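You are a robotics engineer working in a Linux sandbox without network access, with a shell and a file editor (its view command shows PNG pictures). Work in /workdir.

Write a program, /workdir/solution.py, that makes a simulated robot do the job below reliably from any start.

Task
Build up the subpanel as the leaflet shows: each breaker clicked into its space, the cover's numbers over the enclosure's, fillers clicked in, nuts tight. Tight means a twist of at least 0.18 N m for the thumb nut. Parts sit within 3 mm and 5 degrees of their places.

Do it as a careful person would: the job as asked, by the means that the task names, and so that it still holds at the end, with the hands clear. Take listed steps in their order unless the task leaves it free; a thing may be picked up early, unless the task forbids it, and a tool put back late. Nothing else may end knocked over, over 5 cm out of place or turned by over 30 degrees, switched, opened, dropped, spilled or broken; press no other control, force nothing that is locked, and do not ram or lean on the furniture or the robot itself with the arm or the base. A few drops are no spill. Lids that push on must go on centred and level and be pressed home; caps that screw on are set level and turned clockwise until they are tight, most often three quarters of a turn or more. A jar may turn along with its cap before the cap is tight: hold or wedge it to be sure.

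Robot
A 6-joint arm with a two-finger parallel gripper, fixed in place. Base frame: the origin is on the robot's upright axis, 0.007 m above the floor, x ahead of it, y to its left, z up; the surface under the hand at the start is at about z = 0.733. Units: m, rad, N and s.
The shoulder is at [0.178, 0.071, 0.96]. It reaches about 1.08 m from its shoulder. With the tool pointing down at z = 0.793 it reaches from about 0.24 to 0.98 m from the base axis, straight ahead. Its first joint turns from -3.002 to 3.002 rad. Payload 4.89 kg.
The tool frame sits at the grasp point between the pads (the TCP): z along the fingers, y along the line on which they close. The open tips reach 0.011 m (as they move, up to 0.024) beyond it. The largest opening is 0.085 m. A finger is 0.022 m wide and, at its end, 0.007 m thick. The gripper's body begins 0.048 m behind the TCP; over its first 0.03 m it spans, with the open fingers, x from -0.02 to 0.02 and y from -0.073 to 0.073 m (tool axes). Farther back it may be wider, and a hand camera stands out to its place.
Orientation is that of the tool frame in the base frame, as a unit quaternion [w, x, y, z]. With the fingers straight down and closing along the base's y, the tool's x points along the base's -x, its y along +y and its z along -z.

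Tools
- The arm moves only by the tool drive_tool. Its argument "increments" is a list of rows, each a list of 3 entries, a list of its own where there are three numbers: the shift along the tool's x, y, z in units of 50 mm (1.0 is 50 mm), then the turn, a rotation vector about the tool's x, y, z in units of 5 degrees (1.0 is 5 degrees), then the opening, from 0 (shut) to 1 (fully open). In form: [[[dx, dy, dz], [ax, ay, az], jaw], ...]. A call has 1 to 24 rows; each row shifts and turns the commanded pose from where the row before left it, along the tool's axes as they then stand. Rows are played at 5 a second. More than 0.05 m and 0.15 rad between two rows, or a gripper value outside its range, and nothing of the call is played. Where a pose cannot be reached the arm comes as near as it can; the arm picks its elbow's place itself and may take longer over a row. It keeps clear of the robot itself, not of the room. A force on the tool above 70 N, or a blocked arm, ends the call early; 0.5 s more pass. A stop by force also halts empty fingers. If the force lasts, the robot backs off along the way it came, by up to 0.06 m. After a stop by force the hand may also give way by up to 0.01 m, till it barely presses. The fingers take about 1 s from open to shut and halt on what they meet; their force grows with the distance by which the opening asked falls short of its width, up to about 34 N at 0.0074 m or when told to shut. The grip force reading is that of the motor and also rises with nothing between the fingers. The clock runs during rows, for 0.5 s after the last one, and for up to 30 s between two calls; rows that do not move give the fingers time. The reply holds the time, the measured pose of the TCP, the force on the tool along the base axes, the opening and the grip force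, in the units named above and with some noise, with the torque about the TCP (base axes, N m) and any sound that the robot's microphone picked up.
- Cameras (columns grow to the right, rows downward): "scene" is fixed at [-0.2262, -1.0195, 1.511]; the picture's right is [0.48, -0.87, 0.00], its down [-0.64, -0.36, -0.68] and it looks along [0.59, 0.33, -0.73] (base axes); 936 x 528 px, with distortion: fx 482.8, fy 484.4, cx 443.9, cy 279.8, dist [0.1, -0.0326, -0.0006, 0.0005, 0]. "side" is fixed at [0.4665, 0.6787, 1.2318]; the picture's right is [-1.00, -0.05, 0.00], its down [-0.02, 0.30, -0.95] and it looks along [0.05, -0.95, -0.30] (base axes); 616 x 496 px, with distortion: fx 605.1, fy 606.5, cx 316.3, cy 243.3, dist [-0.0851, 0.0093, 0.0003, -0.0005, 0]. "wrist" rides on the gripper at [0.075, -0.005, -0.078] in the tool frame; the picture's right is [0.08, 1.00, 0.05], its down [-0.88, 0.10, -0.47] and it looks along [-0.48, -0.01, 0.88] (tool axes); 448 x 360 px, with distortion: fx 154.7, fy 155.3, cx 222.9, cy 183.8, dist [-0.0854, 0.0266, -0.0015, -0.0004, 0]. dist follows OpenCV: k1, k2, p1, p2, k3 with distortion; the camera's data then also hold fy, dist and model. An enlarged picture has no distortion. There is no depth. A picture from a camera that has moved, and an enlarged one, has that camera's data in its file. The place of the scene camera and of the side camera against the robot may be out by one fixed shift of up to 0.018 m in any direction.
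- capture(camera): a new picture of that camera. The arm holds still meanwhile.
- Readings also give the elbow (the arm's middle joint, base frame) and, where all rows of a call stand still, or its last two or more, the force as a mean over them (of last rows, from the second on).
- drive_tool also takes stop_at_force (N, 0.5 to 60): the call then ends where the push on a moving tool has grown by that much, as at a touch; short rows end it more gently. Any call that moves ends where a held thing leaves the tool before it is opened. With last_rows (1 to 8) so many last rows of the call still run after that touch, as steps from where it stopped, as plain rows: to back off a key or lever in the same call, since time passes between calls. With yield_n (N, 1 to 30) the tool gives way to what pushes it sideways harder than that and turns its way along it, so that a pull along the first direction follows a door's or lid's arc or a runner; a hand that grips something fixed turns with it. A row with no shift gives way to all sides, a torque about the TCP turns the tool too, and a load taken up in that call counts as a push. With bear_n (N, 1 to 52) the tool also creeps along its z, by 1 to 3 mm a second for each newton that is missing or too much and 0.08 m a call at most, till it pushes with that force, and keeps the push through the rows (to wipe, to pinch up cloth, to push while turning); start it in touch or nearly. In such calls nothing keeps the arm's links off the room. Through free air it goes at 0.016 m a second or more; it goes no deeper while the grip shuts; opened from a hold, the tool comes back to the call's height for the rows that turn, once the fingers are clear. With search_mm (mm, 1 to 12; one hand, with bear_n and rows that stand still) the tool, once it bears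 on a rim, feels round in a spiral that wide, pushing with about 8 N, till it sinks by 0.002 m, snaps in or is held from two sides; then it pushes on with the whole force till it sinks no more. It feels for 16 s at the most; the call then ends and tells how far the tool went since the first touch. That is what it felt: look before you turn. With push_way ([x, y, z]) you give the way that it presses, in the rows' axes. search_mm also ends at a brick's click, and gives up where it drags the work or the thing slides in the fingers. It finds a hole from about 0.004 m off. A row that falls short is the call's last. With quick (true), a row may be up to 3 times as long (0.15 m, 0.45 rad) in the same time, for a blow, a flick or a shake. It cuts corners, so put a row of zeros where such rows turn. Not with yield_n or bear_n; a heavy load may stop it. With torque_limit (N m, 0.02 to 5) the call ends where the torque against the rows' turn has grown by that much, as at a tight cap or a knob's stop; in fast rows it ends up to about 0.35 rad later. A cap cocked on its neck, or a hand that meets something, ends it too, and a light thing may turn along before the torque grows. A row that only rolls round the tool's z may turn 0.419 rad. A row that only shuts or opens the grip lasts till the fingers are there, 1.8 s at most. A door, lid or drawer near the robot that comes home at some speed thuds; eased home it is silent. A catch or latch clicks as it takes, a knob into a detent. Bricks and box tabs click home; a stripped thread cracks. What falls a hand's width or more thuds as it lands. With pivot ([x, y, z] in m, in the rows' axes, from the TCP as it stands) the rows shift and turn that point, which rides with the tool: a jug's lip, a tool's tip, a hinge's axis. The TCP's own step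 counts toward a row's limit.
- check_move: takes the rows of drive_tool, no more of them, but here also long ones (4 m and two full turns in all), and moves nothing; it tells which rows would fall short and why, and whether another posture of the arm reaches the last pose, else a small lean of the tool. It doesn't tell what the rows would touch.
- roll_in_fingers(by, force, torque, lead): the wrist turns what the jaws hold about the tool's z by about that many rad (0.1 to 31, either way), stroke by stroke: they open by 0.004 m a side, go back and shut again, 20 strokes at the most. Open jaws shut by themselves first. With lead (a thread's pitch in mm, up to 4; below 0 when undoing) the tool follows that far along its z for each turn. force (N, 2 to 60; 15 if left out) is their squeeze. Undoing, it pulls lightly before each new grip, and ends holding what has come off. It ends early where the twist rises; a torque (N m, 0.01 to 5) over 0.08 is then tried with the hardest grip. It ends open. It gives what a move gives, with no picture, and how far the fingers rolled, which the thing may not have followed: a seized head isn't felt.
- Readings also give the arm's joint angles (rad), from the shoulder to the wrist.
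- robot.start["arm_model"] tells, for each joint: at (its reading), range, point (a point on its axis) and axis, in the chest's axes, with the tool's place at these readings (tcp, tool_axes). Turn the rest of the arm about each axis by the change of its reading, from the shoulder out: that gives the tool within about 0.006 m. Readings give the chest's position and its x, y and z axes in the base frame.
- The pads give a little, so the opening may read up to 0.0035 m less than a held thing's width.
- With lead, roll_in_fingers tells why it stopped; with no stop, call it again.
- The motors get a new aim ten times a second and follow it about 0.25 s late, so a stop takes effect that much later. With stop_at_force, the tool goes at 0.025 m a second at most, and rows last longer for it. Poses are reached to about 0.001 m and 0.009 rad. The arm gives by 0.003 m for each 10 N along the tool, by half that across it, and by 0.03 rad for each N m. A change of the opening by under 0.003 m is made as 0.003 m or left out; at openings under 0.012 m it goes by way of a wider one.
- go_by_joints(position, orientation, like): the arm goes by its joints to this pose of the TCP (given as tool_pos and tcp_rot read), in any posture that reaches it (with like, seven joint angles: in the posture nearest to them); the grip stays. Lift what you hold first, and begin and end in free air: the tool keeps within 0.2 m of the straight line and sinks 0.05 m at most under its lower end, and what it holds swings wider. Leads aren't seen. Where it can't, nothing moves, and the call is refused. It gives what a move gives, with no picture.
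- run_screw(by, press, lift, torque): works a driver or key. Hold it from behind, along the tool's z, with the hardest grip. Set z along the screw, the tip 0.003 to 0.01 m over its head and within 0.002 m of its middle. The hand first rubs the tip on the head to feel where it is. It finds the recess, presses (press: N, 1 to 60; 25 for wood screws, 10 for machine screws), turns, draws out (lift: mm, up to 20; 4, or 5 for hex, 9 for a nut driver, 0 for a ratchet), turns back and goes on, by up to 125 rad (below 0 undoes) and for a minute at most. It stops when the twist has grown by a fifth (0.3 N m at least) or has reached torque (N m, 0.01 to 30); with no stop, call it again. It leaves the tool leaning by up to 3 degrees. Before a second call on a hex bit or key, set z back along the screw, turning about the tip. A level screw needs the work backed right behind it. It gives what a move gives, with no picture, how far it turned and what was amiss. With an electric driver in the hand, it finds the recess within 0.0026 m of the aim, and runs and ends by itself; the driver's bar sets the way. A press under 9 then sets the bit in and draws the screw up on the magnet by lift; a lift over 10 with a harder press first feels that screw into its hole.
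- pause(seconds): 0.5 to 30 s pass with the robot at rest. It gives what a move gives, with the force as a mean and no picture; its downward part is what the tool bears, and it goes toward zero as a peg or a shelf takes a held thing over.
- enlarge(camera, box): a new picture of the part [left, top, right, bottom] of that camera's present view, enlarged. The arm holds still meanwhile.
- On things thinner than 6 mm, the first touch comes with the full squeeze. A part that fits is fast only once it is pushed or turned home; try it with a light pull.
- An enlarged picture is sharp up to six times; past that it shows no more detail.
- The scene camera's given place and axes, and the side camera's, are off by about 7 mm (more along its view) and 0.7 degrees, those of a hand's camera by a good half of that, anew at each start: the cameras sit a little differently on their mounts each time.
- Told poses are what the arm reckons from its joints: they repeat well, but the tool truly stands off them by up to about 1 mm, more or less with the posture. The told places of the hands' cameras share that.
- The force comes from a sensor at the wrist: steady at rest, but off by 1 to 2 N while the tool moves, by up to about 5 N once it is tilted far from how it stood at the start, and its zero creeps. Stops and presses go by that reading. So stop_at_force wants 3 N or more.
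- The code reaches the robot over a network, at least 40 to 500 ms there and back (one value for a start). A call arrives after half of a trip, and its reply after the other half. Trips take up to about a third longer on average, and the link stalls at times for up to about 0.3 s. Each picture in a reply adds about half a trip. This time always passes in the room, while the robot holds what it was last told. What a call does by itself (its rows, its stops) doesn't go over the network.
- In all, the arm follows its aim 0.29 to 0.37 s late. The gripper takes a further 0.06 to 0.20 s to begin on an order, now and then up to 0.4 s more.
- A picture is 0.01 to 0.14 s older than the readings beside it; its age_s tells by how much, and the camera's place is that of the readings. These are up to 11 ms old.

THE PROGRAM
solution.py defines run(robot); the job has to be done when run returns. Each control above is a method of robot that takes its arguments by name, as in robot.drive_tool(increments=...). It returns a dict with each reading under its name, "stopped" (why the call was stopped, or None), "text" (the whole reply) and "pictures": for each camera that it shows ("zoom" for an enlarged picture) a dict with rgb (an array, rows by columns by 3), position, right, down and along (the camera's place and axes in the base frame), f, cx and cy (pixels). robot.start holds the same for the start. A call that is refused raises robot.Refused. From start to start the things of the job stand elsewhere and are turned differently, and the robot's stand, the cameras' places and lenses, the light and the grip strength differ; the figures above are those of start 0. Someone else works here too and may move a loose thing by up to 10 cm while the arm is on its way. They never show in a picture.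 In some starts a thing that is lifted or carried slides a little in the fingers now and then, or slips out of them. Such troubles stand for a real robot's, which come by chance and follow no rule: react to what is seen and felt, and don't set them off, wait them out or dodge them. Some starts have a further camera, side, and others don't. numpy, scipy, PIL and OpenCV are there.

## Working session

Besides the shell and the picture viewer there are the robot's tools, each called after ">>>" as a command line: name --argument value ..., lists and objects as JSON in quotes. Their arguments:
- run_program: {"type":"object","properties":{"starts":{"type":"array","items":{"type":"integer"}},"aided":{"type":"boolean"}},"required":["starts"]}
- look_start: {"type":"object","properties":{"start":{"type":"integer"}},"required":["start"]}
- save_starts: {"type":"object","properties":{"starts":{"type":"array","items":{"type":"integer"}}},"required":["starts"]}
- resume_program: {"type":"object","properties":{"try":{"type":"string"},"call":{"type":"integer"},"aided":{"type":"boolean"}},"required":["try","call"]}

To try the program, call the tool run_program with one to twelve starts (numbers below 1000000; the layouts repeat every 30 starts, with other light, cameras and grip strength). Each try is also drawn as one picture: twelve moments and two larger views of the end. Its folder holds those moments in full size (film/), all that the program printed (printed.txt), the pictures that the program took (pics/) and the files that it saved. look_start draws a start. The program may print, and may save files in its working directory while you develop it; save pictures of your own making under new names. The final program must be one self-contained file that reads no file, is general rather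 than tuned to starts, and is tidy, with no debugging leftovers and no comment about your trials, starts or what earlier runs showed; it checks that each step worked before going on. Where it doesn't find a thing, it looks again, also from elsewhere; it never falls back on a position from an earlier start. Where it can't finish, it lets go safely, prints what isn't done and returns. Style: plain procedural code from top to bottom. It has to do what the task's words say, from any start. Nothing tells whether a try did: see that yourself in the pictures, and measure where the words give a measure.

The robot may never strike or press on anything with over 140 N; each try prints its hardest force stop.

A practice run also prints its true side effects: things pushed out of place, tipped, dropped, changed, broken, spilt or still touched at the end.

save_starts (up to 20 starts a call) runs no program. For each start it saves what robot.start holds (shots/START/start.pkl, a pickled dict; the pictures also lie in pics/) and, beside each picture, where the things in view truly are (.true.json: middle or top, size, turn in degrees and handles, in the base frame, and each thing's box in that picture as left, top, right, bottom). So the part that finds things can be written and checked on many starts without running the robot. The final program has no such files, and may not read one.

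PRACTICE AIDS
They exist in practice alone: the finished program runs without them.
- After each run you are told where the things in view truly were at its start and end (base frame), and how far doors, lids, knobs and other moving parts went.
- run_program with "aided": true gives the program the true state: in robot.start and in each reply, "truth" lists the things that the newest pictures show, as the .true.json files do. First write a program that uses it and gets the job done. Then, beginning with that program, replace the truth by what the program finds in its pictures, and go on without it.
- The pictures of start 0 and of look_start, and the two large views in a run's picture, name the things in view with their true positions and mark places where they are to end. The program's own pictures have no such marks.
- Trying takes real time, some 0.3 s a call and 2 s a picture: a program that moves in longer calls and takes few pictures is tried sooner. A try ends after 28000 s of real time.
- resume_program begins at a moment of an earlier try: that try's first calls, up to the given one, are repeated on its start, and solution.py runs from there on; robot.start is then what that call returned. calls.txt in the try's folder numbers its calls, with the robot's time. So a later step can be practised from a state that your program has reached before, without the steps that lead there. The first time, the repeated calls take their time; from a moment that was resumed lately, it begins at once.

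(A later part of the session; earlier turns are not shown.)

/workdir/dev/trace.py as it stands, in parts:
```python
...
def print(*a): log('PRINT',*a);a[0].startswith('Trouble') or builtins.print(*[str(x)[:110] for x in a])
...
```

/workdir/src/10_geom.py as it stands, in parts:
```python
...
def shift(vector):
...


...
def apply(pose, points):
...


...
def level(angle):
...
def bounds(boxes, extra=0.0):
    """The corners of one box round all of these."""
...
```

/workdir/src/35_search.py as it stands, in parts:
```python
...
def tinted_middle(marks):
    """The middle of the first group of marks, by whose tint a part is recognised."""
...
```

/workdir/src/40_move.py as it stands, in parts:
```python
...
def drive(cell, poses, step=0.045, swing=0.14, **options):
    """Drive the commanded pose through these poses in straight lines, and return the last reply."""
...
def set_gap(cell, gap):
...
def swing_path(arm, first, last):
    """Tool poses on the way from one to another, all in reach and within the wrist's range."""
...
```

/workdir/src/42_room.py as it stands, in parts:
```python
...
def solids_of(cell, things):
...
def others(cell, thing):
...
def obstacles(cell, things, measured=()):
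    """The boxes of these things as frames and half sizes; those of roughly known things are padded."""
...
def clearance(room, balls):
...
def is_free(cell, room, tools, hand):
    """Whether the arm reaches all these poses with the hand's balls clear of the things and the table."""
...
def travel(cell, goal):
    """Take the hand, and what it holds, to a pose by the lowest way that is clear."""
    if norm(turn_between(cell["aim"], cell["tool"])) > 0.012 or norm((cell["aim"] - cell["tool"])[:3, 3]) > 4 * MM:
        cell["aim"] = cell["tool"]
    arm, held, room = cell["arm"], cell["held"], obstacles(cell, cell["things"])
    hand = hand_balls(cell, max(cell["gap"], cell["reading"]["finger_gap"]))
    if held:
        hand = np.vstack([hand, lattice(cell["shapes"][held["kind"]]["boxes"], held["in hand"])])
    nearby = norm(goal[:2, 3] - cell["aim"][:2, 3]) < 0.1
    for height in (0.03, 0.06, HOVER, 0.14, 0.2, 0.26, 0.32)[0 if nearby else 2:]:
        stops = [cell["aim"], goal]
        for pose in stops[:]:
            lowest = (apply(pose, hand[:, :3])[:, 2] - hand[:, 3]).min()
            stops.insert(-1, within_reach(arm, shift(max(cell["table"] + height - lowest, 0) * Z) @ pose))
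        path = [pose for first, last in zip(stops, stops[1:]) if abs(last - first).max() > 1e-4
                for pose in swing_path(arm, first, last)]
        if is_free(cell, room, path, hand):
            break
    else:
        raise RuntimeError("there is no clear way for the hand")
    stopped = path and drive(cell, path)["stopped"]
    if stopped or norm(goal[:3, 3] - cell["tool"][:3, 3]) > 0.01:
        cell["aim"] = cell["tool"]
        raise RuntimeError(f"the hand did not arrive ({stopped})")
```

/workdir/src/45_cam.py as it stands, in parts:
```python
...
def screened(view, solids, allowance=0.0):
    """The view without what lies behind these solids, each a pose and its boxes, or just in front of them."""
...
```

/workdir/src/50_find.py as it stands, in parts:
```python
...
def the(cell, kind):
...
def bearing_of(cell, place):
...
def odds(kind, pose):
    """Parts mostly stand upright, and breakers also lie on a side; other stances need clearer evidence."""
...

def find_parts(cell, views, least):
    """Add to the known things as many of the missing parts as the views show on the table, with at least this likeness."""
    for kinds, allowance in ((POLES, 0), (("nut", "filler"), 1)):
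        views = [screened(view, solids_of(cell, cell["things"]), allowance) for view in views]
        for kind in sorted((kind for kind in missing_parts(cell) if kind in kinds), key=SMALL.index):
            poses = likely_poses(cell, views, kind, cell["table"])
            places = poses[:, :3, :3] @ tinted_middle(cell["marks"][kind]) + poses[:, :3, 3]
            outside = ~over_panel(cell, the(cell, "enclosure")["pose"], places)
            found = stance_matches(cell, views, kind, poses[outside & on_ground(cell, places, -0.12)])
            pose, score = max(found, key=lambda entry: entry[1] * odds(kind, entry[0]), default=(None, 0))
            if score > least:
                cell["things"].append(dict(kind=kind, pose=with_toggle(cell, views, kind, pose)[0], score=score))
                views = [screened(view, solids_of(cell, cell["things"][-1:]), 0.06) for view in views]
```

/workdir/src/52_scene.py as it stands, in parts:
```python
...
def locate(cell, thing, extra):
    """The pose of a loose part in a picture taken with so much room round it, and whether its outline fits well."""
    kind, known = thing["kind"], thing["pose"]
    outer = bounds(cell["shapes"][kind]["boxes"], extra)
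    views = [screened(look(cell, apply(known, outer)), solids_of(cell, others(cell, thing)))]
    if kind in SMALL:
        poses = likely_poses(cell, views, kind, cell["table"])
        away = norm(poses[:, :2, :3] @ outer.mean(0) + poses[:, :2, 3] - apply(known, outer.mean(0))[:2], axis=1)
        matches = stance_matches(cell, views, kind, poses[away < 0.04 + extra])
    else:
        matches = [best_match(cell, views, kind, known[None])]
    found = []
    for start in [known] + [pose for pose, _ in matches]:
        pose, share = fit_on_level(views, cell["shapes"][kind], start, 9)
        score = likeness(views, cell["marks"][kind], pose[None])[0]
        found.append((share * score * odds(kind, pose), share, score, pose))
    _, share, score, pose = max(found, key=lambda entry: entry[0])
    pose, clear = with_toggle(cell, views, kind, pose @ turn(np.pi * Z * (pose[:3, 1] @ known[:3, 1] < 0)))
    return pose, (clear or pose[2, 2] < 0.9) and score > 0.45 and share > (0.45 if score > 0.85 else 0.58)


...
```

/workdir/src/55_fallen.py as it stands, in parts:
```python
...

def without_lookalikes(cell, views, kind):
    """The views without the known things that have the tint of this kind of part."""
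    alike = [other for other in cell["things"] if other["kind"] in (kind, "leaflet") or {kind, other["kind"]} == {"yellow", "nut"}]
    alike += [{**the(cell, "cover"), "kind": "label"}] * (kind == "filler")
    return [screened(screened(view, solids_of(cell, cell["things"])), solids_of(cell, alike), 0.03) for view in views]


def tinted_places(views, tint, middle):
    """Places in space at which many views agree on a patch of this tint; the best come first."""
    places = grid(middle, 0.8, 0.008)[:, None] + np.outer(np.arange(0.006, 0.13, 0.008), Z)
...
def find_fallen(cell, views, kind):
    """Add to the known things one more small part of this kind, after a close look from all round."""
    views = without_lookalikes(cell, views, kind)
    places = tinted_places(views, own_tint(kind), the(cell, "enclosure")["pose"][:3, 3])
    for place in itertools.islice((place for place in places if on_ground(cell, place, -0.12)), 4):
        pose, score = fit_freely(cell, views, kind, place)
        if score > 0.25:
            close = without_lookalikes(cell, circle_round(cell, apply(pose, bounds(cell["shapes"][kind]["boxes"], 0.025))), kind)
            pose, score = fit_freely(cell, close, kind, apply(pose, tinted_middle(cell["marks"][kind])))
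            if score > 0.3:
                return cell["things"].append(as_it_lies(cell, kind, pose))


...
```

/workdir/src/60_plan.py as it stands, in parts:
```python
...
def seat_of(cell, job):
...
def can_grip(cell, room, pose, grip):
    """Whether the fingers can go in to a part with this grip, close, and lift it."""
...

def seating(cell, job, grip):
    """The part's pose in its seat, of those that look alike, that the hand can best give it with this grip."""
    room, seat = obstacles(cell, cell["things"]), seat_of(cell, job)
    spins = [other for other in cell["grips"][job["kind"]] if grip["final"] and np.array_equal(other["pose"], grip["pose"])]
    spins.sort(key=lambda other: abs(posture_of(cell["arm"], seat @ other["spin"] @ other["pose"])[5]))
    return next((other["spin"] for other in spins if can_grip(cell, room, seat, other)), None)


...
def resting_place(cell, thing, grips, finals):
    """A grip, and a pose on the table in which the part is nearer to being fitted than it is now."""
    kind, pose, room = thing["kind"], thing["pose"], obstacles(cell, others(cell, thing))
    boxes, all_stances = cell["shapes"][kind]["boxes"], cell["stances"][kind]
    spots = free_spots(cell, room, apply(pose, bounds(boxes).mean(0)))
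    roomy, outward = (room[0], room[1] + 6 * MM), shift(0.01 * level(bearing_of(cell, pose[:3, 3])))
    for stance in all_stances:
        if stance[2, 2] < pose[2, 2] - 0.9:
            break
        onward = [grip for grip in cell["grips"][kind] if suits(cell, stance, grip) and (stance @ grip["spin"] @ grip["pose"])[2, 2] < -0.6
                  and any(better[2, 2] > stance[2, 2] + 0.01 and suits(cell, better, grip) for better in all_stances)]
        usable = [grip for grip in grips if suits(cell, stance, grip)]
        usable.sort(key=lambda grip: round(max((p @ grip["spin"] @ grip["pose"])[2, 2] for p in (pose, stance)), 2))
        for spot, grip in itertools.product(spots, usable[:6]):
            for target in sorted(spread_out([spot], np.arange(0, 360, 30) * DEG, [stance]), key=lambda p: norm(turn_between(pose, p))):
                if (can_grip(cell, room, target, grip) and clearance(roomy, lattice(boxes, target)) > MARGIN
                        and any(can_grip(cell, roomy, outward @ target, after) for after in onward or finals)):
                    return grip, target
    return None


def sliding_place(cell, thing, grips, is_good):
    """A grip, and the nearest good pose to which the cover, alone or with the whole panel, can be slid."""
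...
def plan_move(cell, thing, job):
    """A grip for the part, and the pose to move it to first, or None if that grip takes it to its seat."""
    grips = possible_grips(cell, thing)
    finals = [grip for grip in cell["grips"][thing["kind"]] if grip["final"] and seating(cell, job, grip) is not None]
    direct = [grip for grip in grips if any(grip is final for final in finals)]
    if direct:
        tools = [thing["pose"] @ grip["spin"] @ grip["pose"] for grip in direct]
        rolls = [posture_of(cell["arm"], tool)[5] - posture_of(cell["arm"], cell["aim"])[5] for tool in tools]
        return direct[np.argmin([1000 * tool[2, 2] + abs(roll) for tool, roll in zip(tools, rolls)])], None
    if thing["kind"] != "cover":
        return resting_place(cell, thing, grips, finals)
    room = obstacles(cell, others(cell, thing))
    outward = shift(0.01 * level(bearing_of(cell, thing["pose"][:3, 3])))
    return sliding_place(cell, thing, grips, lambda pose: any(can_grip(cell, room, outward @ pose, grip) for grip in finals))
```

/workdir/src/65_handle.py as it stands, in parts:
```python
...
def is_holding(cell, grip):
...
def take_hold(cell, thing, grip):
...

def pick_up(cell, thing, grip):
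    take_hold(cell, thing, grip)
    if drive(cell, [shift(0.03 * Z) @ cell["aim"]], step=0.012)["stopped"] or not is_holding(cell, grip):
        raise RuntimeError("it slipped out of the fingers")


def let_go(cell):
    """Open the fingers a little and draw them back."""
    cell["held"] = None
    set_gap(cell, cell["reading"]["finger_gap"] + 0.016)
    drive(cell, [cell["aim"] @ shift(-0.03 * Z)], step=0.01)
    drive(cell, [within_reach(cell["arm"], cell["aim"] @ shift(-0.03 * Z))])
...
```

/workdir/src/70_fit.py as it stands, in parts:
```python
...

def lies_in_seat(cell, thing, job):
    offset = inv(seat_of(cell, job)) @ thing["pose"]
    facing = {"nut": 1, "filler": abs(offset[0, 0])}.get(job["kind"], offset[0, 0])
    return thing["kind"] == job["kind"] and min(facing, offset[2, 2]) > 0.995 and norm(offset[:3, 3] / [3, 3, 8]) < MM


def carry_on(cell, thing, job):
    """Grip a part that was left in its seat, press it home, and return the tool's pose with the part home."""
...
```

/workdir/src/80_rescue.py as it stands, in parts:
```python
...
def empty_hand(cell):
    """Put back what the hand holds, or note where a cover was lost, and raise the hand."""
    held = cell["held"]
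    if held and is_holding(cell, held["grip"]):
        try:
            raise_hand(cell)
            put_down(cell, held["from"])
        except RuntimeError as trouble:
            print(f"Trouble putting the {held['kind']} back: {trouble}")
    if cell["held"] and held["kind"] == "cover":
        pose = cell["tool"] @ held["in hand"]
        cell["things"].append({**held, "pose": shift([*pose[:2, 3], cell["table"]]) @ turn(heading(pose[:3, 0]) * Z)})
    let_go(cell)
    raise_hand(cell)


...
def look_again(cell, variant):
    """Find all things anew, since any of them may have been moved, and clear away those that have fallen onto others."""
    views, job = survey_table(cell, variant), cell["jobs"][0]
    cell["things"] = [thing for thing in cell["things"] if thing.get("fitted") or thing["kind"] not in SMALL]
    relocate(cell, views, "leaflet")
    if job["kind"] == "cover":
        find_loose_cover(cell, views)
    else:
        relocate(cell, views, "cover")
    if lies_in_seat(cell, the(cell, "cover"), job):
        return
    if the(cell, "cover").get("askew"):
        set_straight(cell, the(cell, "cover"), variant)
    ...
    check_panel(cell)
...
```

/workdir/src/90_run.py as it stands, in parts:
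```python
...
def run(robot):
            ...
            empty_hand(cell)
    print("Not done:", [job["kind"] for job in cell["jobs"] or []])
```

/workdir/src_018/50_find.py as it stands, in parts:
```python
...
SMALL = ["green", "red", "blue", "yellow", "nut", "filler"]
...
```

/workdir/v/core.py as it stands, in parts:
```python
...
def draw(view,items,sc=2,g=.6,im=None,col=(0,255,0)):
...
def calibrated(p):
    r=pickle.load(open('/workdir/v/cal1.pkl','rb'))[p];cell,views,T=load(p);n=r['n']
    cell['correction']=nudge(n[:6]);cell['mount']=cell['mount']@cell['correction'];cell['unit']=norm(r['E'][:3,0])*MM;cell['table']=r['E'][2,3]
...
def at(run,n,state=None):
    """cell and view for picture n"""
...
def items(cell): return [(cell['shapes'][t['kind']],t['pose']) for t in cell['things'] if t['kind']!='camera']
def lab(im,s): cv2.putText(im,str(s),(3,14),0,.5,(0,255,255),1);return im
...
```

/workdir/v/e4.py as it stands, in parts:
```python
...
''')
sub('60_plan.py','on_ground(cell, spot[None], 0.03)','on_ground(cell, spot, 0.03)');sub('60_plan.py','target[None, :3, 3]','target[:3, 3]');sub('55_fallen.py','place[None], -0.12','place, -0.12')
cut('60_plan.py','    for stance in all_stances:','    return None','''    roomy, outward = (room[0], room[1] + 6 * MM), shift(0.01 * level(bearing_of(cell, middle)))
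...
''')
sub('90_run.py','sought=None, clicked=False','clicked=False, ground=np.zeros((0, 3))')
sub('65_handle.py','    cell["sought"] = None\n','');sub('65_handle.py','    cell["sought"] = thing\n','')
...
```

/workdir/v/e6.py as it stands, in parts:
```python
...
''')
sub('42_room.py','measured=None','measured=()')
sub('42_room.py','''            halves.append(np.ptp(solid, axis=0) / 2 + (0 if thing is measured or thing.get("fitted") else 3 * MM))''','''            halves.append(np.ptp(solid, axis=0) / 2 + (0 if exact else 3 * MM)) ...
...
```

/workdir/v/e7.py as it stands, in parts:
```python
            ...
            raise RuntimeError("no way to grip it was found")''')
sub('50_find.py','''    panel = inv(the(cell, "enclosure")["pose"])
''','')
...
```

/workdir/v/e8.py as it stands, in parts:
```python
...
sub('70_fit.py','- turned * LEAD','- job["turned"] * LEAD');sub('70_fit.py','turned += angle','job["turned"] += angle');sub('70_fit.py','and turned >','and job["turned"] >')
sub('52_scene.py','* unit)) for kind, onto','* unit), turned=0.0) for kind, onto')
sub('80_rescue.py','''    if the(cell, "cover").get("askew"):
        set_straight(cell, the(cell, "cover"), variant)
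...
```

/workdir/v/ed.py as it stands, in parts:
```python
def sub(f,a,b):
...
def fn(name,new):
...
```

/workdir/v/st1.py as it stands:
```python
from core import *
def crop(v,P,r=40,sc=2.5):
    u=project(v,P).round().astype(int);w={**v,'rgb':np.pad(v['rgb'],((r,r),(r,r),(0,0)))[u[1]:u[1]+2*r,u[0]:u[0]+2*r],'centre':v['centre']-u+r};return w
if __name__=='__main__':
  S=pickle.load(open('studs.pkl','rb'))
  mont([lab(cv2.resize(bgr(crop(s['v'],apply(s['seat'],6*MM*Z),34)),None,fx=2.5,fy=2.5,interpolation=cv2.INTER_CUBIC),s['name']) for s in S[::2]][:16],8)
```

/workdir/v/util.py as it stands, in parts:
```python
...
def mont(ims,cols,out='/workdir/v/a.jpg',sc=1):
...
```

```bash
cd /workdir && cat > /tmp/e1.py <<'EOF'
import sys; sys.path.insert(0,'/workdir/v')
from ed import *
sub('52_scene.py','''        found.append((share * score * odds(kind, pose), share, score, pose))
''','''        upturned = kind == "nut" and pose[2, 2] < -0.99     # such a nut shows the outline of an upright one as well
        found.append((share * score * (1.3 if upturned else odds(kind, pose)), share, score, pose))
''')
fn('lies_in_seat','''
def lies_in_seat(cell, thing, job):
    offset, middle = inv(seat_of(cell, job)) @ thing["pose"], bounds(cell["shapes"][job["kind"]]["boxes"]).mean(0)
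    along, _, up, _ = offset.diagonal()
    aligned = {"nut": abs(up), "filler": min(abs(along), up)}.get(job["kind"], min(along, up))
    return thing["kind"] == job["kind"] and aligned > 0.995 and norm((apply(offset, middle) - middle) / [3, 3, 8]) < MM
''')
fn('pick_up','''
def pick_up(cell, thing, grip):
    take_hold(cell, thing, grip)
    below = cell["aim"]
    if drive(cell, [shift(0.03 * Z) @ below], step=0.005, stop_at_force=22)["stopped"]:
        drive(cell, [below])
        set_gap(cell, grip["opening"])
        raise RuntimeError("it is stuck")
    if not is_holding(cell, grip):
        raise RuntimeError("it slipped out of the fingers")
''')
sub('60_plan.py','''    roomy, outward = (room[0], room[1] + 6 * MM), shift(0.01 * level(bearing_of(cell, pose[:3, 3])))
''','''    roomy = room[0], room[1] + 6 * MM
''')
sub('60_plan.py','''                        and any(can_grip(cell, roomy, outward @ target, after) for after in onward or finals)):''','''                        and is_handy(cell, roomy, onward or finals, target)):''')
sub('60_plan.py','''    room = obstacles(cell, others(cell, thing))
    outward = shift(0.01 * level(bearing_of(cell, thing["pose"][:3, 3])))
    return sliding_place(cell, thing, grips, lambda pose: any(can_grip(cell, room, outward @ pose, grip) for grip in finals))''','''    return sliding_place(cell, thing, grips, partial(is_handy, cell, obstacles(cell, others(cell, thing)), finals))''')
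sub('60_plan.py','''def seating(cell, job, grip):''','''def is_handy(cell, room, grips, pose):
    """Whether one of these grips works on a part at this pose, even if it ends up a little farther out or in."""
    outward = 0.01 * level(bearing_of(cell, pose[:3, 3]))
    return any(all(can_grip(cell, room, shift(side * outward) @ pose, grip) for side in SIDES[::-1]) for grip in grips)


def seating(cell, job, grip):''')
sub('42_room.py','''        path = [pose for first, last in zip(stops, stops[1:]) if abs(last - first).max() > 1e-4
                for pose in swing_path(arm, first, last)]
        if is_free(cell, room, path, hand):
            break
''','''        up, across, down = (swing_path(arm, first, last) * int(abs(last - first).max() > 1e-4) for first, last in zip(stops, stops[1:]))
        in_the_open = list(itertools.dropwhile(lambda pose: not is_free(cell, room, [pose], hand), up))
        if is_free(cell, room, in_the_open + across + down, hand):
            break
''')
sub('42_room.py','''    stopped = path and drive(cell, path)["stopped"]
''','''    path = up + across + down
    stopped = path and drive(cell, path)["stopped"]
''')
sub('80_rescue.py','''            print(f"Trouble putting the {held['kind']} back: {trouble}")
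''','''            print(f"Trouble putting the {held['kind']} back: {trouble}")
            if is_holding(cell, held["grip"]):
                drive(cell, [shift((cell["table"] - cell["aim"][2, 3]) * Z) @ cell["aim"]], step=0.004, stop_at_force=5)
''')
sub('90_run.py','''    print("Not done:", [job["kind"] for job in cell["jobs"] or []])''','''    if cell["jobs"] == []:
        print("The subpanel is built.")
    else:
        print("Not done:", ", ".join(job["kind"] for job in cell["jobs"] or []) or "the whole job")''')
EOF
python3 /tmp/e1.py; cat v/show.sh v/why.sh; grep -h measure_held runs/01[789]_*/log.txt | awk '{print}' | sort -k6,6n | head -8; echo; grep -E "fit_freely|as_it_lies|find_parts|PRINT|do_job|measure_panel" runs/019_start29/log.txt | cut -c1-170 | head -70
```

```text
#!/bin/bash
# show.sh run t0 t1
awk -v a=$2 -v b=$3 '$1>=a && $1<=b' /workdir/runs/$1/log.txt | grep -v "find_parts\|do_job\|press_home\|heard snap${4:+\|$4}" | sed 's/stopped in row/R/g; s/; the commanded.*//; s/up\[0. 0. 1.\]//; s/PRINT Trouble with the/!!/; s/measure_//; s/ c[0-9]* / /' | tr -s ' ' | cut -c1-110
#!/bin/bash
# why.sh run before after
grep -v "find_parts\|look_again\|do_job\|press_home\|heard snap" /workdir/runs/$1/log.txt | grep -B${2:-3} -A${3:-2} "PRINT Trouble with the ${4:-[a-z]}" | sed 's/stopped in row/R/g; s/; the commanded.*//; s/up\[0. 0. 1.\]//; s/PRINT Trouble with the/!!/; s/measure_//' | tr -s ' ' | cut -c1-125
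 2249 measure_held v263 c1055 sh 0.42 [ 5.7  0.2 -0.5] [ 0.  0. -0.] tilted 0.56 [-0.1  4.3 -0.2]
  885 measure_held v81 c443 sh 0.50 [ 2.6 -0.3  2.5] [0.  0.  0.3] tilted 0.51 [0.8 4.  0.4]
  720 measure_held v65 c392 sh 0.54 [-2.1 -0.  -0.1] [ 0.   0.  -0.1] tilted 0.53 [ 0.  -1.6 -0.1]
 1100 measure_held v86 c567 sh 0.54 [ 1.  -0.2 -0.2] [ 0.   0.  -0.2] tilted 0.62 [ 0.3  2.2 -0.1]
 1144 measure_held v78 c530 sh 0.55 [ 2.2 -0.4  0.7] [0.  0.  0.3] tilted 0.70 [ 0.3 -4.3  0.2]
 1303 measure_held v124 c677 sh 0.55 [ 2.2 -0.2  2.5] [0.  0.  0.3] tilted 0.62 [0.  2.3 0.3]
  506 measure_held v52 c231 sh 0.56 [ 0.3  0.3 -2.7] [ 0.  0. -0.] tilted 0.69 [-0.4  2.1  0.8]
 1063 measure_held v82 c544 sh 0.59 [ 1.2 -0.2  0.2] [ 0.   0.  -0.3] tilted 0.61 [ 0.1 -1.2 -0.1]

   64 PRINT Trouble with the survey: it is not clear which way round the enclosure lies
  143 PRINT Trouble with the survey: it is not clear which way round the enclosure lies
  243 find_parts v66 c142 g0.77 r0.86 r0.85 r0.84 b0.89 b0.88 b0.87 y0.85 y0.84 n0.93 n0.92 n0.89 n0.88 f0.94 f0.92
  316 measure_panel v70 c171 enclosure sh 0.96 [ 748.2 -300.3  732.4] h-110.4 up[0. 0. 1.]
  342 measure_panel v71 c186 enclosure sh 0.89 [ 747.8 -300.2  732.4] h-110.4 up[0. 0. 1.]
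  342 do_job v71 c186 green left 15 ==========
  430 measure_panel v76 c228 enclosure sh 0.93 [ 747.9 -300.4  732.4] h-110.4 up[0. 0. 1.]
  451 measure_panel v77 c239 enclosure sh 0.92 [ 747.8 -300.2  732.4] h-110.4 up[0. 0. 1.]
  451 do_job v77 c239 red left 14 ==========
  499 measure_panel v81 c265 enclosure sh 0.92 [ 747.9 -300.3  732.4] h-110.4 up[0. 0. 1.]
  528 measure_panel v82 c280 enclosure sh 0.89 [ 747.8 -300.3  732.4] h-110.4 up[0. 0. 1.]
  528 do_job v82 c280 red left 13 ==========
  616 do_job v85 c323 blue left 13 ==========
  616 PRINT Trouble with the blue: forced drop
  664 measure_panel v97 c352 enclosure sh 0.87 [ 747.8 -300.2  732.4] h-110.4 up[0. 0. 1.]
  664 find_parts v97 c352 r0.85 b0.88 b0.87 y0.85 y0.82 n0.93 n0.91 n0.89 n0.89 f0.94 f0.92
  707 fit_freely v105 c369 blue 19 [739.8 139.8 754.4] [  3.4 -23.  -23.    3. ]
  707 fit_freely v105 c369 blue 19 [707.8 107.8 858.4] [3.6 0.3 0.1 2.5]
  707 fit_freely v105 c369 blue 19 [683.8  19.8 794.4] [ 4.5 -3.8 -3.8  3.5]
  707 fit_freely v105 c369 blue 19 [731.8  99.8 786.4] [ 6.5 -5.7 -5.7  7.4]
  707 find_parts v105 c369 r0.85 b0.88 b0.87 y0.85 y0.82 n0.93 n0.91 n0.89 n0.89 f0.94 f0.92 b0.64
  748 do_job v106 c378 blue left 13 ==========
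  748 PRINT Trouble with the blue: there is no clear way for the hand
  752 PRINT Trouble putting the blue back: there is no clear way for the hand
  794 measure_panel v118 c407 enclosure sh 0.89 [ 748.1 -299.9  732.4] h-110.4 up[0. 0. 1.]
  794 find_parts v118 c407 r0.85 b0.89 b0.87 y0.86 y0.85 n0.93 n0.91 n0.90 n0.88 f0.93 f0.91
  831 fit_freely v126 c423 blue 19 [676.1  20.1 754.4] [79.3 27.3 29.5 78.2]
  862 fit_freely v134 c440 blue 8 [676.   29.  744.7] [81.9 18.3 19.1 85.1]
  862 as_it_lies v134 c440 blue False [-241.8 -215.9   12. ] h-39.4 up[1. 0. 0.]
  862 fit_freely v134 c440 blue 19 [740.1 116.1 754.4] [79.8 21.4 21.4 80.9]
  897 fit_freely v142 c457 blue 8 [737.6 126.5 745.1] [87.8 15.2 17.7 83.9]
  897 as_it_lies v142 c457 blue False [-351.9 -188.1   11.7] h-33.8 up[ 1. -0. -0.]
  897 fit_freely v142 c457 blue 19 [724.1 116.1 794.4] [ 5.9 -7.9 -7.8  4.1]
  897 fit_freely v142 c457 blue 19 [708.1  68.1 850.4] [ 0.8 -4.2 -3.7  0.5]
  897 fit_freely v142 c457 blue 19 [748.1 108.1 746.4] [   1.4 -102.3 -102.3    0.8]
  897 fit_freely v142 c457 blue 19 [ 932.1 -571.9  778.4] [0. 0. 0. 0.]
  897 find_parts v142 c457 r0.85 y0.86 y0.85 n0.93 n0.91 n0.90 n0.88 f0.93 f0.91 b0.66
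  940 do_job v143 c466 blue left 13 ==========
  940 PRINT Trouble with the blue: there is no clear way for the hand
  944 PRINT Trouble putting the blue back: there is no clear way for the hand
  991 measure_panel v155 c496 enclosure sh 0.96 [ 747.9 -300.2  732.4] h-110.4 up[0. 0. 1.]
  991 find_parts v155 c496 r0.85 b0.89 b0.88 y0.85 y0.85 n0.93 n0.92 n0.89 n0.89 f0.93 f0.92
 1035 fit_freely v163 c513 blue 19 [675.9  43.8 746.4] [  2.5 -32.8 -31.7   2.5]
 1035 fit_freely v163 c513 blue 19 [675.9  11.8 786.4] [ 4.  -9.7 -9.4  3.1]
 1035 fit_freely v163 c513 blue 19 [731.9 115.8 794.4] [ 8.3 -7.1 -7.4  7.2]
 1035 fit_freely v163 c513 blue 19 [ 931.9 -572.2  778.4] [ 0. -0. -0.  0.]
 1035 find_parts v163 c513 r0.85 b0.89 b0.88 y0.85 y0.85 n0.93 n0.92 n0.89 n0.89 f0.93 f0.92 b0.67
 1077 do_job v164 c523 blue left 13 ==========
 1077 PRINT Trouble with the blue: there is no clear way for the hand
 1080 PRINT Trouble putting the blue back: there is no clear way for the hand
 1124 measure_panel v176 c552 enclosure sh 0.91 [ 748.  -300.2  732.4] h-110.4 up[0. 0. 1.]
 1124 find_parts v176 c552 r0.86 b0.89 b0.89 y0.86 y0.85 n0.93 n0.92 n0.89 n0.89 f0.92 f0.92
 1163 fit_freely v184 c568 blue 19 [668.   35.8 746.4] [77.1 26.5 26.8 75. ]
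 1195 fit_freely v192 c585 blue 8 [665.8  31.6 744.3] [83.  15.6 15.8 84.8]
 1195 as_it_lies v192 c585 blue False [-237.2 -219.9   11.8] h-31.5 up[ 1. -0.  0.]
 1195 fit_freely v192 c585 blue 19 [740.  115.8 754.4] [76.7 20.5 21.8 75.8]
 1234 fit_freely v200 c602 blue 8 [737.9 126.7 745.2] [83.9 14.1 15.3 87.2]
 1234 as_it_lies v200 c602 blue False [-352.5 -187.7   11.7] h-33.9 up[ 1. -0.  0.]
 1234 fit_freely v200 c602 blue 19 [748.  107.8 746.4] [ -1.5 -86.6 -81.3  -1.3]
 1234 fit_freely v200 c602 blue 19 [732.  123.8 794.4] [ 8.  -7.3 -6.9  8.4]
 1234 fit_freely v200 c602 blue 19 [668.    3.8 794.4] [ 3.6 -7.2 -7.8  4.5]
 1234 fit_freely v200 c602 blue 19 [676.   11.8 738.4] [  3.8 -51.7 -52.7   3.6]
 1234 find_parts v200 c602 r0.86 y0.86 y0.85 n0.93 n0.92 n0.89 n0.89 f0.92 f0.92 b0.67
 1279 do_job v201 c612 blue left 13 ==========
 1279 PRINT Trouble with the blue: there is no clear way for the hand
 1283 PRINT Trouble putting the blue back: there is no clear way for the hand
 1331 measure_panel v213 c642 enclosure sh 0.94 [ 747.7 -300.3  732.4] h-110.3 up[0. 0. 1.]
 1331 find_parts v213 c642 r0.83 b0.90 b0.89 y0.85 y0.83 n0.92 n0.93 n0.89 n0.88 f0.93 f0.92
 1375 fit_freely v221 c659 blue 19 [675.7  -4.3 786.4] [  5.8 -12.  -11.7   5.8]
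 1375 fit_freely v221 c659 blue 19 [731.7 131.7 794.4] [11.7  1.   1.2  8.2]
```

```bash
cd /workdir/v && export OMP_NUM_THREADS=1 && grep -E "FORCED|as_it_lies.*True" ../runs/019_start29/log.txt | cut -c1-140 | head; cat > t1.py <<'EOF'
from core import *
run='019_start29'
ims=[]
for n in (91,92,93,94,95,96,98,101,105):
    c,v=at(run,n,106)
    ims.append(lab(draw(v,items(c),sc=1.2),n))
mont(ims,3)
for t in c['things']:
    if t['kind'] in('blue','leaflet','enclosure'): print(t['kind'],t['pose'][:3,3],t['pose'][2,:3],t.get('score'))
EOF
python3 t1.py; cat util.py
```

```text
  616 FORCED DROP blue [-78.6  15.5]
 1720 FORCED DROP yellow [-137.8    3.7]
 1859 as_it_lies v293 c877 blue True [18.   5.9 80.3] h-170.7 up[-0.9 -0.2 -0.4]
 2232 FORCED DROP yellow [-44.  -34.1]
 2366 as_it_lies v373 c1120 yellow True [45.  -0.7 77.2] h-179.8 up[-0.9 -0.1 -0.4]
 2646 as_it_lies v424 c1237 yellow True [39.8 13.3 77.7] h21.5 up[ 0.9  0.4 -0.4]
 2966 as_it_lies v483 c1371 blue True [-30.4  35.8 108.8] h89.6 up[ 0.1 -0.  -1. ]
enclosure [ 0.75 -0.3   0.73] [0. 0. 1.] None
leaflet [ 0.96 -0.42  0.74] [-0.    0.83  0.48] None
blue [0.64 0.02 0.74] [1. 0. 0.] 0.8805302063587868
blue [0.69 0.1  0.74] [-1.  0.  0.] 0.8732248969121117
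blue [ 0.65 -0.    0.79] [-0.    0.75 -0.66] 0.6391192444961209
import numpy as np,cv2,pickle
from scipy.spatial.transform import Rotation as Rot
def bgr(v,g=1): return np.ascontiguousarray((255*(v['rgb'][...,::-1]/255.)**g).astype(np.uint8))
def mont(ims,cols,out='/workdir/v/a.jpg',sc=1):
    ims=[cv2.resize(i,None,fx=sc,fy=sc,interpolation=cv2.INTER_CUBIC if sc>1 else cv2.INTER_AREA) for i in ims]
    ims=[i if i.ndim==3 else cv2.cvtColor(i,cv2.COLOR_GRAY2BGR) for i in ims]
    H=max(i.shape[0] for i in ims);W=max(i.shape[1] for i in ims)
    M=np.zeros((-(-len(ims)//cols)*H,cols*W,3),np.uint8)
    for k,i in enumerate(ims): M[k//cols*H:k//cols*H+i.shape[0],k%cols*W:k%cols*W+i.shape[1]]=i
    cv2.imwrite(out,M)
def mkview(v,x=np.zeros(6)):
    C=np.c_[v['right'],v['down'],v['along']]
    return dict(rgb=v['rgb'],at=v['position']+C@x[:3],axes=C@Rot.from_rotvec(x[3:6]).as_matrix(),f=v['f'],c=np.array([v['cx'],v['cy']])-.5)
def pr(v,P):
    q=(P-v['at'])@v['axes'];return v['f']*q[...,:2]/q[...,2:]+v['c']
def rect(v,o,ex,ey,xr,yr,ppm,s=1,g=.6,grid=10):
    """plane picture, nominal mm"""
    X,Y=np.meshgrid(np.arange(xr[0],xr[1],1/ppm),np.arange(yr[1],yr[0],-1/ppm))
    u=pr(v,o+(X[...,None]*ex+Y[...,None]*ey)*s/1000).astype(np.float32)
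    im=cv2.remap(bgr(v,g),u[...,0],u[...,1],cv2.INTER_CUBIC)
    for x in range(-(-xr[0]//grid)*grid,xr[1],grid):
        cv2.putText(im,str(x),(int((x-xr[0])*ppm)-8,10),0,.35,(0,255,255),1)
        for y in range(-(-yr[0]//grid)*grid,yr[1],grid):
            cv2.drawMarker(im,(int(round((x-xr[0])*ppm)),int(round((yr[1]-y)*ppm))),(0,255,0),0,4,1)
    for y in range(-(-yr[0]//grid)*grid,yr[1],grid): cv2.putText(im,str(y),(0,int((yr[1]-y)*ppm)+4),0,.35,(0,255,255),1)
    return im
```

View /workdir/v/a.jpg

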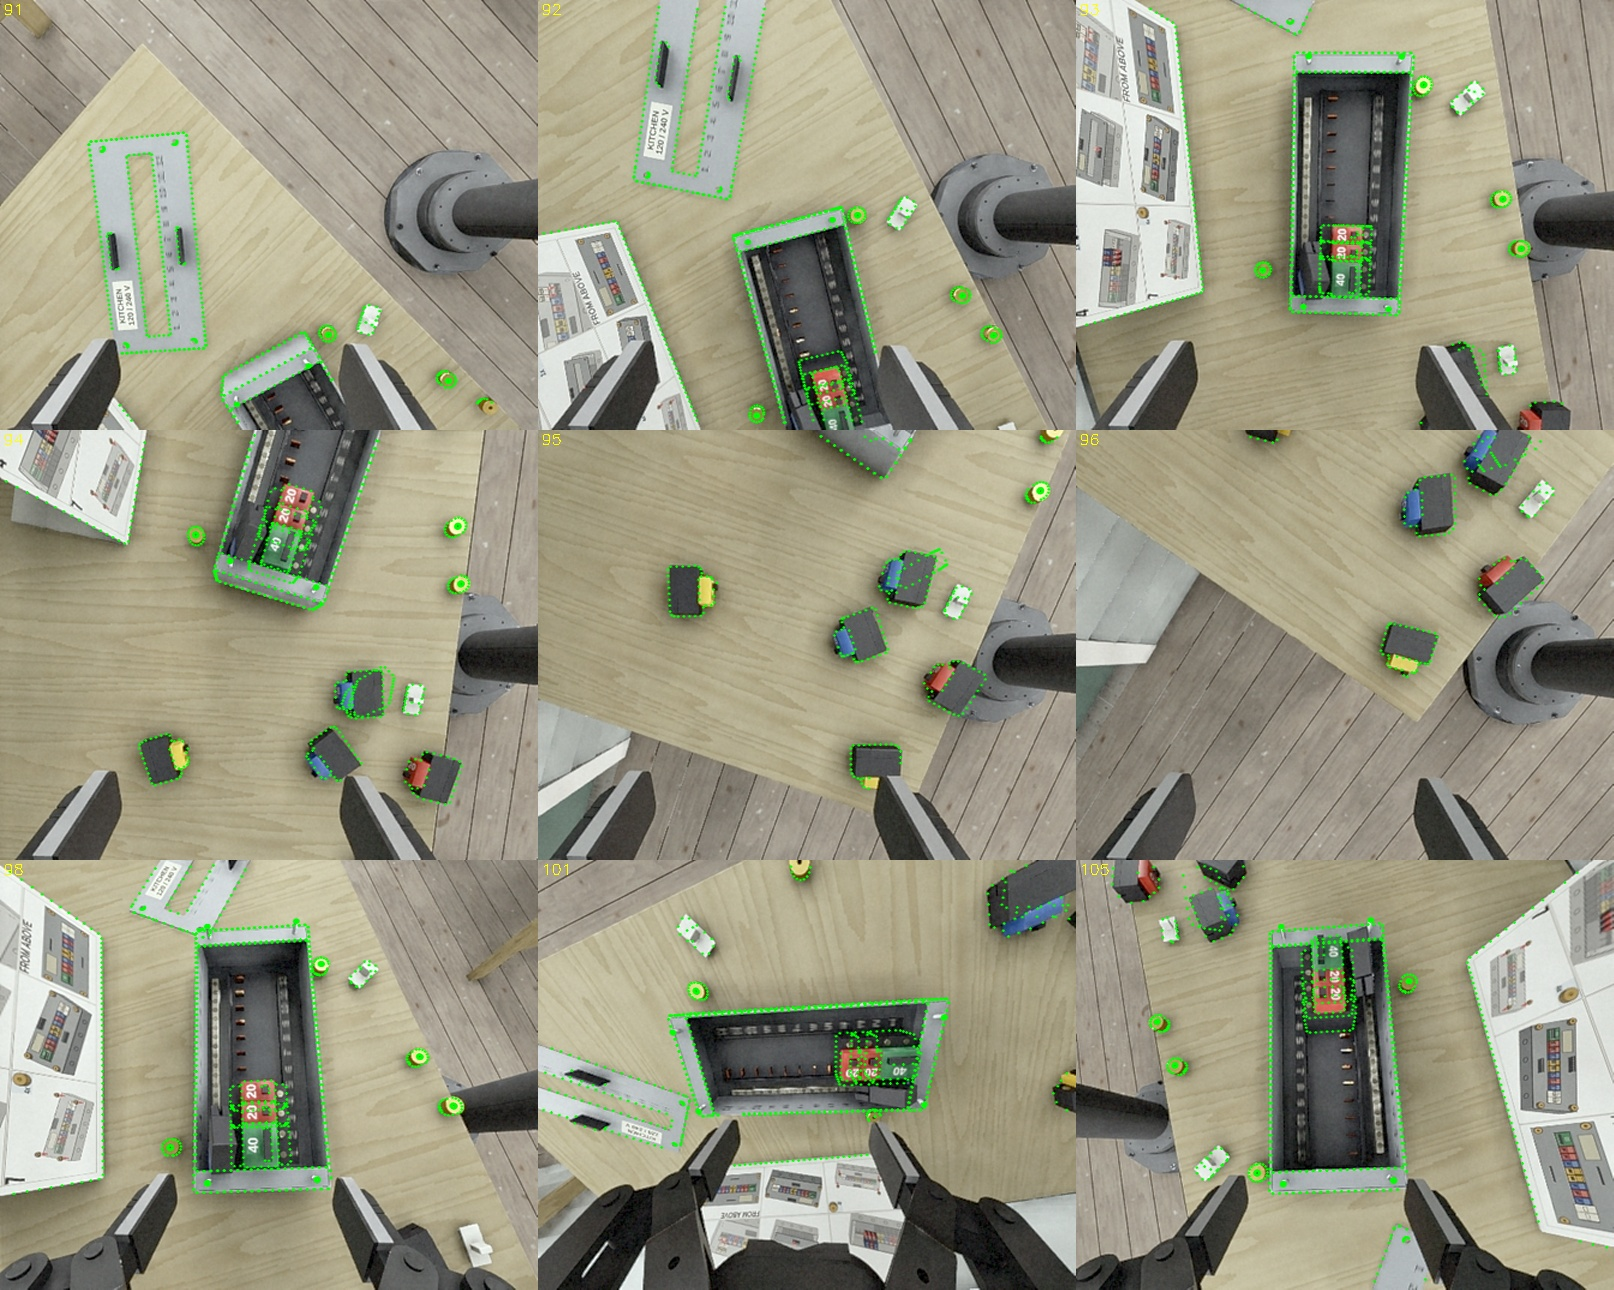

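```bash
cd /workdir && cat src/35_search.py && cat v/ff.py | head -30
```

```text
# ---------------------------------------------------------------- searching for a pose by colours

def make_marks(unit):
    """For each kind of thing, groups of points on and around it, each with the tint that it has or lacks."""
    def flat(x, y, z):
        return box(x, y, (z, z))

    def ring(x, y, z, width):
        return ([flat((s * x, s * (x + width)), y, z) for s in SIDES] + [flat(x, (s * y, s * (y + width)), z) for s in SIDES])

    groups = {colour: [(colour, [box(half_width(colour), 20, (SHOULDER, HEAD))]),
                       *[("dark", [box(half_width(colour), (0, 36 * s), (0, SHOULDER))]) for s in SIDES]] for colour in POLES}
    groups["enclosure"] = [("grey", [flat(178, 78, RIM)]), ("not pale", [flat(145, 70, RIM)]),
                           ("dark", [flat(145, (25 * s, 70 * s), RIM) for s in SIDES]),
                           *[("pale", [flat((158 * s, 178 * s), 76, RIM)]) for s in SIDES],
                           ("not grey", ring(184, 84, RIM, 25))]
    groups["cover"] = [("pale", ring(156, 24, SHEET, 22) + [flat((34 * s, 178 * s), (46 * t, 78 * t), SHEET)
                                                             for s in SIDES for t in SIDES]),
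                       ("not pale", [flat(150, 19, SHEET)]), ("not pale", ring(183, 83, SHEET, 20)),
                       ("dark", [box(28, (54 * s, 58 * s), (SHEET, 23)) for s in SIDES]),
                       ("print", [flat((-128, -62), (42, 62), SHEET)])]
    groups["leaflet"] = [*[("pale", [flat((100 * s, 208 * s), (2, 130), 0)]) for s in SIDES], ("grey", [flat(208, (2, 295), 0)]),
                         *[("not pale", [flat((214 * s, 240 * s), (-20, 90), 0)]) for s in SIDES],
                         ("wood", [flat(205, (-30, -4), 0)]),
                         ("print", [flat((x - 45, x + 45), (34, 54), 0) for x in (-134, 0, PLAN[0])])]
    groups["filler"] = [("pale", [box(11.5, 23, (4, 7)), box(7, 3, (7, 19))]), ("wood", ring(16, 27, 5, 10))]
    groups["nut"] = [("yellow", [box(8.3, 8.3, (5, 14))] + ring(7, 7, 14, 3)), ("wood", ring(15, 15, 10, 7))]
    groups["toggle"] = [("dark", [box(3, (-12, -5), (HEAD + 2, 72.5))]), ("not dark", [box(3, (5, 12), (HEAD + 2, 72.5))])]
    stabs = [[box((space_x(k) - 0.3, space_x(k) + 0.3), (18 * s, 28 * s), (11, 18)) for k in range(SPACES)] for s in SIDES]
    groups["stabs"] = [("grey", stabs[0]), ("not grey", stabs[1])]
    dice, marks, shapes = np.random.default_rng(0), {}, make_shapes(1)
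    for kind, listed in groups.items():
        rows, size = [], MM if kind == "leaflet" else unit
        for index, (tint, boxes) in enumerate(listed):
            faces = [(b, axis, side) for b in boxes for axis in range(3) for side in (0, 1)
                     if side or b[0, 2] < b[1, 2] or kind in SMALL]
            areas = np.array([np.delete(b[1] - b[0], axis).prod() for b, axis, _ in faces])
            for k in np.searchsorted(areas.cumsum() / areas.sum(), (np.arange(64) + 0.5) / 64):
                b, axis, side = faces[k]
                point, normal = dice.uniform(*b), np.eye(3)[axis] * SIDES[side]
                point[axis] = b[side, axis]
                if kind not in POLES or not within([point + normal], shapes[kind]["boxes"])[0]:
                    rows.append([*point * size, *normal, TINTS.index(tint.split()[-1]), "not" in tint, index])
        marks[kind] = np.array(rows, np.float32)
    return marks


def likeness(views, marks, poses):
    """For each pose, how well all groups of marks match the pictures, from 0 to 1."""
    tints, lacking, member = marks[:, 6].astype(int), marks[:, 7], np.eye(int(marks[-1, 8]) + 1)[marks[:, 8].astype(int)]
    hits, seen = 0.0, 0.0
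    for view in views:
        relative = (inv(view["pose"]) @ poses).astype(np.float32)
        x, y, z = (relative[:, k, :3] @ marks[:, :3].T + relative[:, k, 3:] for k in range(3))
        nx, ny, nz = (relative[:, k, :3] @ marks[:, 3:6].T for k in range(3))
        height, width = view["depth"].shape
        columns, rows = (np.clip(view["f"] * value / np.maximum(z, 1e-3) + (middle + 0.5), 0, size - 1).astype(np.int32)
                         for value, middle, size in zip((x, y), view["centre"].tolist(), (width, height)))
        weights = np.maximum(-(x * nx + y * ny + z * nz), 0) / np.sqrt(x * x + y * y + z * z) * (z < view["depth"][rows, columns])
        hits = hits + (abs(view["tints"][tints, rows, columns] - lacking) * weights) @ member
        seen = seen + weights @ member
    doubt = 0.04 * min(len(views), 6) * member.sum(0)
    return np.exp(np.log((hits + 0.2 * doubt) / (seen + doubt)).mean(1))


def jolted(poses, steps, pivot):
    """The poses, each shifted (three numbers), turned (three more) and scaled (a seventh) about a point of its own."""
    poses = poses + np.zeros((len(steps), 1, 1))
    middles = poses[:, :3, :3] @ pivot + poses[:, :3, 3] + steps[:, :3]
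    poses[:, :3, :3] = Rotation.from_rotvec(steps[:, 3:6]).as_matrix() @ poses[:, :3, :3] * (1 + steps[:, 6:, None])
    poses[:, :3, 3] = middles - poses[:, :3, :3] @ pivot
    return poses


def search(rate, probes, poses, spreads, pivot=0 * Z):
    """The best pose near the best of these, and its rating; spreads are of the place, the turn and the size."""
    dice, count = np.random.default_rng(0), 768
    if len(poses) > count:
        rough = [rate(probes[::4], chunk) for chunk in np.array_split(poses, len(poses) // 2000 + 1)]
        poses = poses[np.argsort(-np.concatenate(rough))[:count]]
    scores = rate(probes, poses)
    for k, kept in enumerate((96, 48, 24, 12, 6, 3, 2, 1)):
        best = np.argsort(-scores)[:kept]
        children = min(count // len(best), 100)
        steps = dice.normal(size=(len(best) * children, 7)) * spreads * 0.75 ** k
        steps[::children] = 0
        poses = jolted(np.repeat(poses[best], children, axis=0), steps, pivot)
        scores = rate(probes, poses).reshape(len(best), children)
        poses, scores = poses[np.arange(len(best)) * children + scores.argmax(1)], scores.max(1)
    return poses[0], scores[0]


def tinted_middle(marks):
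    """The middle of the first group of marks, by whose tint a part is recognised."""
    own = marks[marks[:, 8] == 0, :3]
    return (own.min(0) + own.max(0)) / 2


def spread_out(places, headings, stances=(np.eye(4),)):
    """All poses at these places with these headings and stances."""
    turned = np.array([turn(angle * Z) @ stance for angle in headings for stance in stances])
    poses = np.tile(turned, (len(places), 1, 1))
    poses[:, :3, 3] += np.repeat(places, len(turned), axis=0)
    return poses


def grid(middle, radius, step):
    """Level places round a middle, the nearest first."""
    line = np.arange(-(radius // step), radius // step + 1) * step
    offsets = np.array(sorted(itertools.product(line, line, [0]), key=norm))
    return middle + offsets[norm(offsets, axis=1) <= radius]
from st1 import *
import time
ims=[]
def show(cell,views,kind,p,txt,k=3):
    sh=cell['shapes'][kind];c=apply(p,bounds(sh['boxes']).mean(0));R=norm(np.ptp(bounds(sh['boxes']),axis=0))*.6
    V=[v for v in views if in_sight(v,apply(p,tinted_middle(cell['marks'][kind]))[None],20)[0]] or views
    for v in [V[i] for i in np.linspace(len(V)//2,len(V)-1,k).astype(int)]:
        r=int(v['f']*R/norm(c-v['pose'][:3,3]));w=crop(v,c,r);w['tone']=w['rgb']
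        ims.append(lab(cv2.resize(draw(w,[(sh,p)],85/r,.6),(170,170)),txt) if w['rgb'].size else np.zeros((170,170,3),np.uint8));txt=''
if __name__=='__main__':
 for a in sys.argv[1:]:
    k,i=a.split(':');run='018_start'+k;N=fallen_sets(run)[int(i)];V=[at(run,n) for n in N];cell=V[0][0];s=cell['sought'];kind=s['kind'];V=[v for _,v in V]
    cell['things']=[t for t in cell['things'] if not np.array_equal(t['pose'],s['pose'])]
    import core;core.circle_round=lambda c,p:V[8:]
    t0=time.time();l=spy('find_fallen',lambda:find_fallen(cell,V[:8],kind));t=cell['things'][-1];p=t['pose']
    print(a,t['kind'],t.get('askew'),'%.2f'%l['score'],p[2,:3],'%.1f'%((p[2,3]-cell['table'])*1e3),'t%.0f'%(time.time()-t0),'grips',len(possible_grips(cell,t)))
    show(cell,l['close'],kind,p,'%s %.2f'%(a,l['score']),2)
 mont(ims,8)
```

```bash
cd /workdir && cat > /tmp/e2.py <<'EOF'
import sys; sys.path.insert(0,'/workdir/v')
from ed import *
sub('50_find.py','''def find_parts(cell, views, least):''','''def is_new(cell, kind, pose):
    """Whether a part at this pose would lie apart from the known ones."""
    small = [thing for thing in cell["things"] if thing["kind"] in SMALL]
    place = apply(pose, tinted_middle(cell["marks"][kind]))
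    return not small or clearance(obstacles(cell, small, small), np.r_[place, 0][None]) > MM


def find_parts(cell, views, least):''')
sub('50_find.py','''            pose, score = max(found, key=lambda entry: entry[1] * odds(kind, entry[0]), default=(None, 0))
''','''            pose, score = max((entry for entry in found if is_new(cell, kind, entry[0])),
                              key=lambda entry: entry[1] * odds(kind, entry[0]), default=(None, 0))
''')
sub('55_fallen.py','''        if score > 0.25:''','''        if score > 0.25 and is_new(cell, kind, pose):''')
sub('55_fallen.py','''            if score > 0.3:''','''            if score > 0.3 and is_new(cell, kind, pose):''')
fn('without_lookalikes','''
def without_lookalikes(cell, views, kind):
    """The views without the known things that have the tint of this kind of part."""
    alike = [other for other in cell["things"] if other["kind"] == kind or {kind, other["kind"]} == {"yellow", "nut"}]
    alike += [{**the(cell, "cover"), "kind": "label"}] * (kind == "filler")
    for things, allowance in ((cell["things"], 0), (alike, 0.03), ([the(cell, "leaflet")], 1)):
        views = [screened(view, solids_of(cell, things), allowance) for view in views]
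    return views
''')
EOF
python3 /tmp/e2.py; ls runs/019_start27; tail -3 runs/019_start27/calls.txt | cut -c1-200; tail -3 runs/019_start27/log.txt; cat runs/019_start27/printed.txt | tail -5; ls runs/019_start27/pics | wc -l; tail -1 runs/019_start29/calls.txt | cut -c1-100; ls -la --time-style=full-iso runs/019_start27 runs/019_start29 | head -30; free -m; nproc
```

```text
calls.txt
film
film.png
log.txt
moves.txt
pics
printed.txt
solution.py
133 287.2 s enlarge
134 289.2 s drive_tool
135 289.3 s enlarge
  211 measure_panel v36 c101 enclosure sh 0.88 [ 907.2 -167.   738.2] h-87.3 up[0. 0. 1.]
  211 find_parts v36 c101 r0.84 r0.84 r0.83 b0.88 b0.86 b0.85 y0.85 y0.82 n0.93 n0.93 n0.91 n0.88 f0.92 f0.92
  257 fit_freely v44 c118 green 19 [907.2 -95.  800.2] [33.8 15.4 16.3 27.2]
112
1428 3101.6 s drive_tool
runs/019_start27:
total 1776
drwxr-xr-x  4 agent agent    4096 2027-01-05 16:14:36.091775141 +0000 .
drwxr-xr-x 61 agent agent    4096 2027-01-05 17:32:39.115946302 +0000 ..
-rw-r--r--  1 agent agent    2786 1970-01-01 00:00:00.000000000 +0000 calls.txt
drwxr-xr-x  2 agent agent    4096 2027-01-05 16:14:36.075775140 +0000 film
-rw-r--r--  1 agent agent 1680490 1970-01-01 00:00:00.000000000 +0000 film.png
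-rw-r--r--  1 agent agent    1271 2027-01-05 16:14:05.735774032 +0000 log.txt
-rw-r--r--  1 agent agent    6847 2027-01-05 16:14:22.942188787 +0000 moves.txt
drwxr-xr-x  2 agent agent    4096 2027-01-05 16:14:23.381109691 +0000 pics
-rw-r--r--  1 agent agent       0 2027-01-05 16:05:54.551756079 +0000 printed.txt
-rw-r--r--  1 agent agent   98409 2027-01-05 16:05:54.257066627 +0000 solution.py

runs/019_start29:
total 138460
drwxr-xr-x  4 agent agent      4096 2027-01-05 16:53:54.815861350 +0000 .
drwxr-xr-x 61 agent agent      4096 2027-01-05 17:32:39.115946302 +0000 ..
-rw-r--r--  1 agent agent     32504 1970-01-01 00:00:00.000000000 +0000 calls.txt
drwxr-xr-x  2 agent agent      4096 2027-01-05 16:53:54.407861336 +0000 film
-rw-r--r--  1 agent agent   1638460 1970-01-01 00:00:00.000000000 +0000 film.png
-rw-r--r--  1 agent agent     26034 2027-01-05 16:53:05.672087442 +0000 log.txt
-rw-r--r--  1 agent agent     78685 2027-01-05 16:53:05.672087442 +0000 moves.txt
drwxr-xr-x  2 agent agent     36864 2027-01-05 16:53:02.452712164 +0000 pics
-rw-r--r--  1 agent agent       101 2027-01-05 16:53:05.672087442 +0000 printed.txt
-rw-r--r--  1 agent agent     98409 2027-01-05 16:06:20.144020644 +0000 solution.py
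-rw-r--r--  1 agent agent 139825897 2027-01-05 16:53:05.759859557 +0000 views.pkl
               total        used        free      shared  buff/cache   available
Mem:            3983         350        3372          13         490        3633
Swap:              0           0           0
2
```

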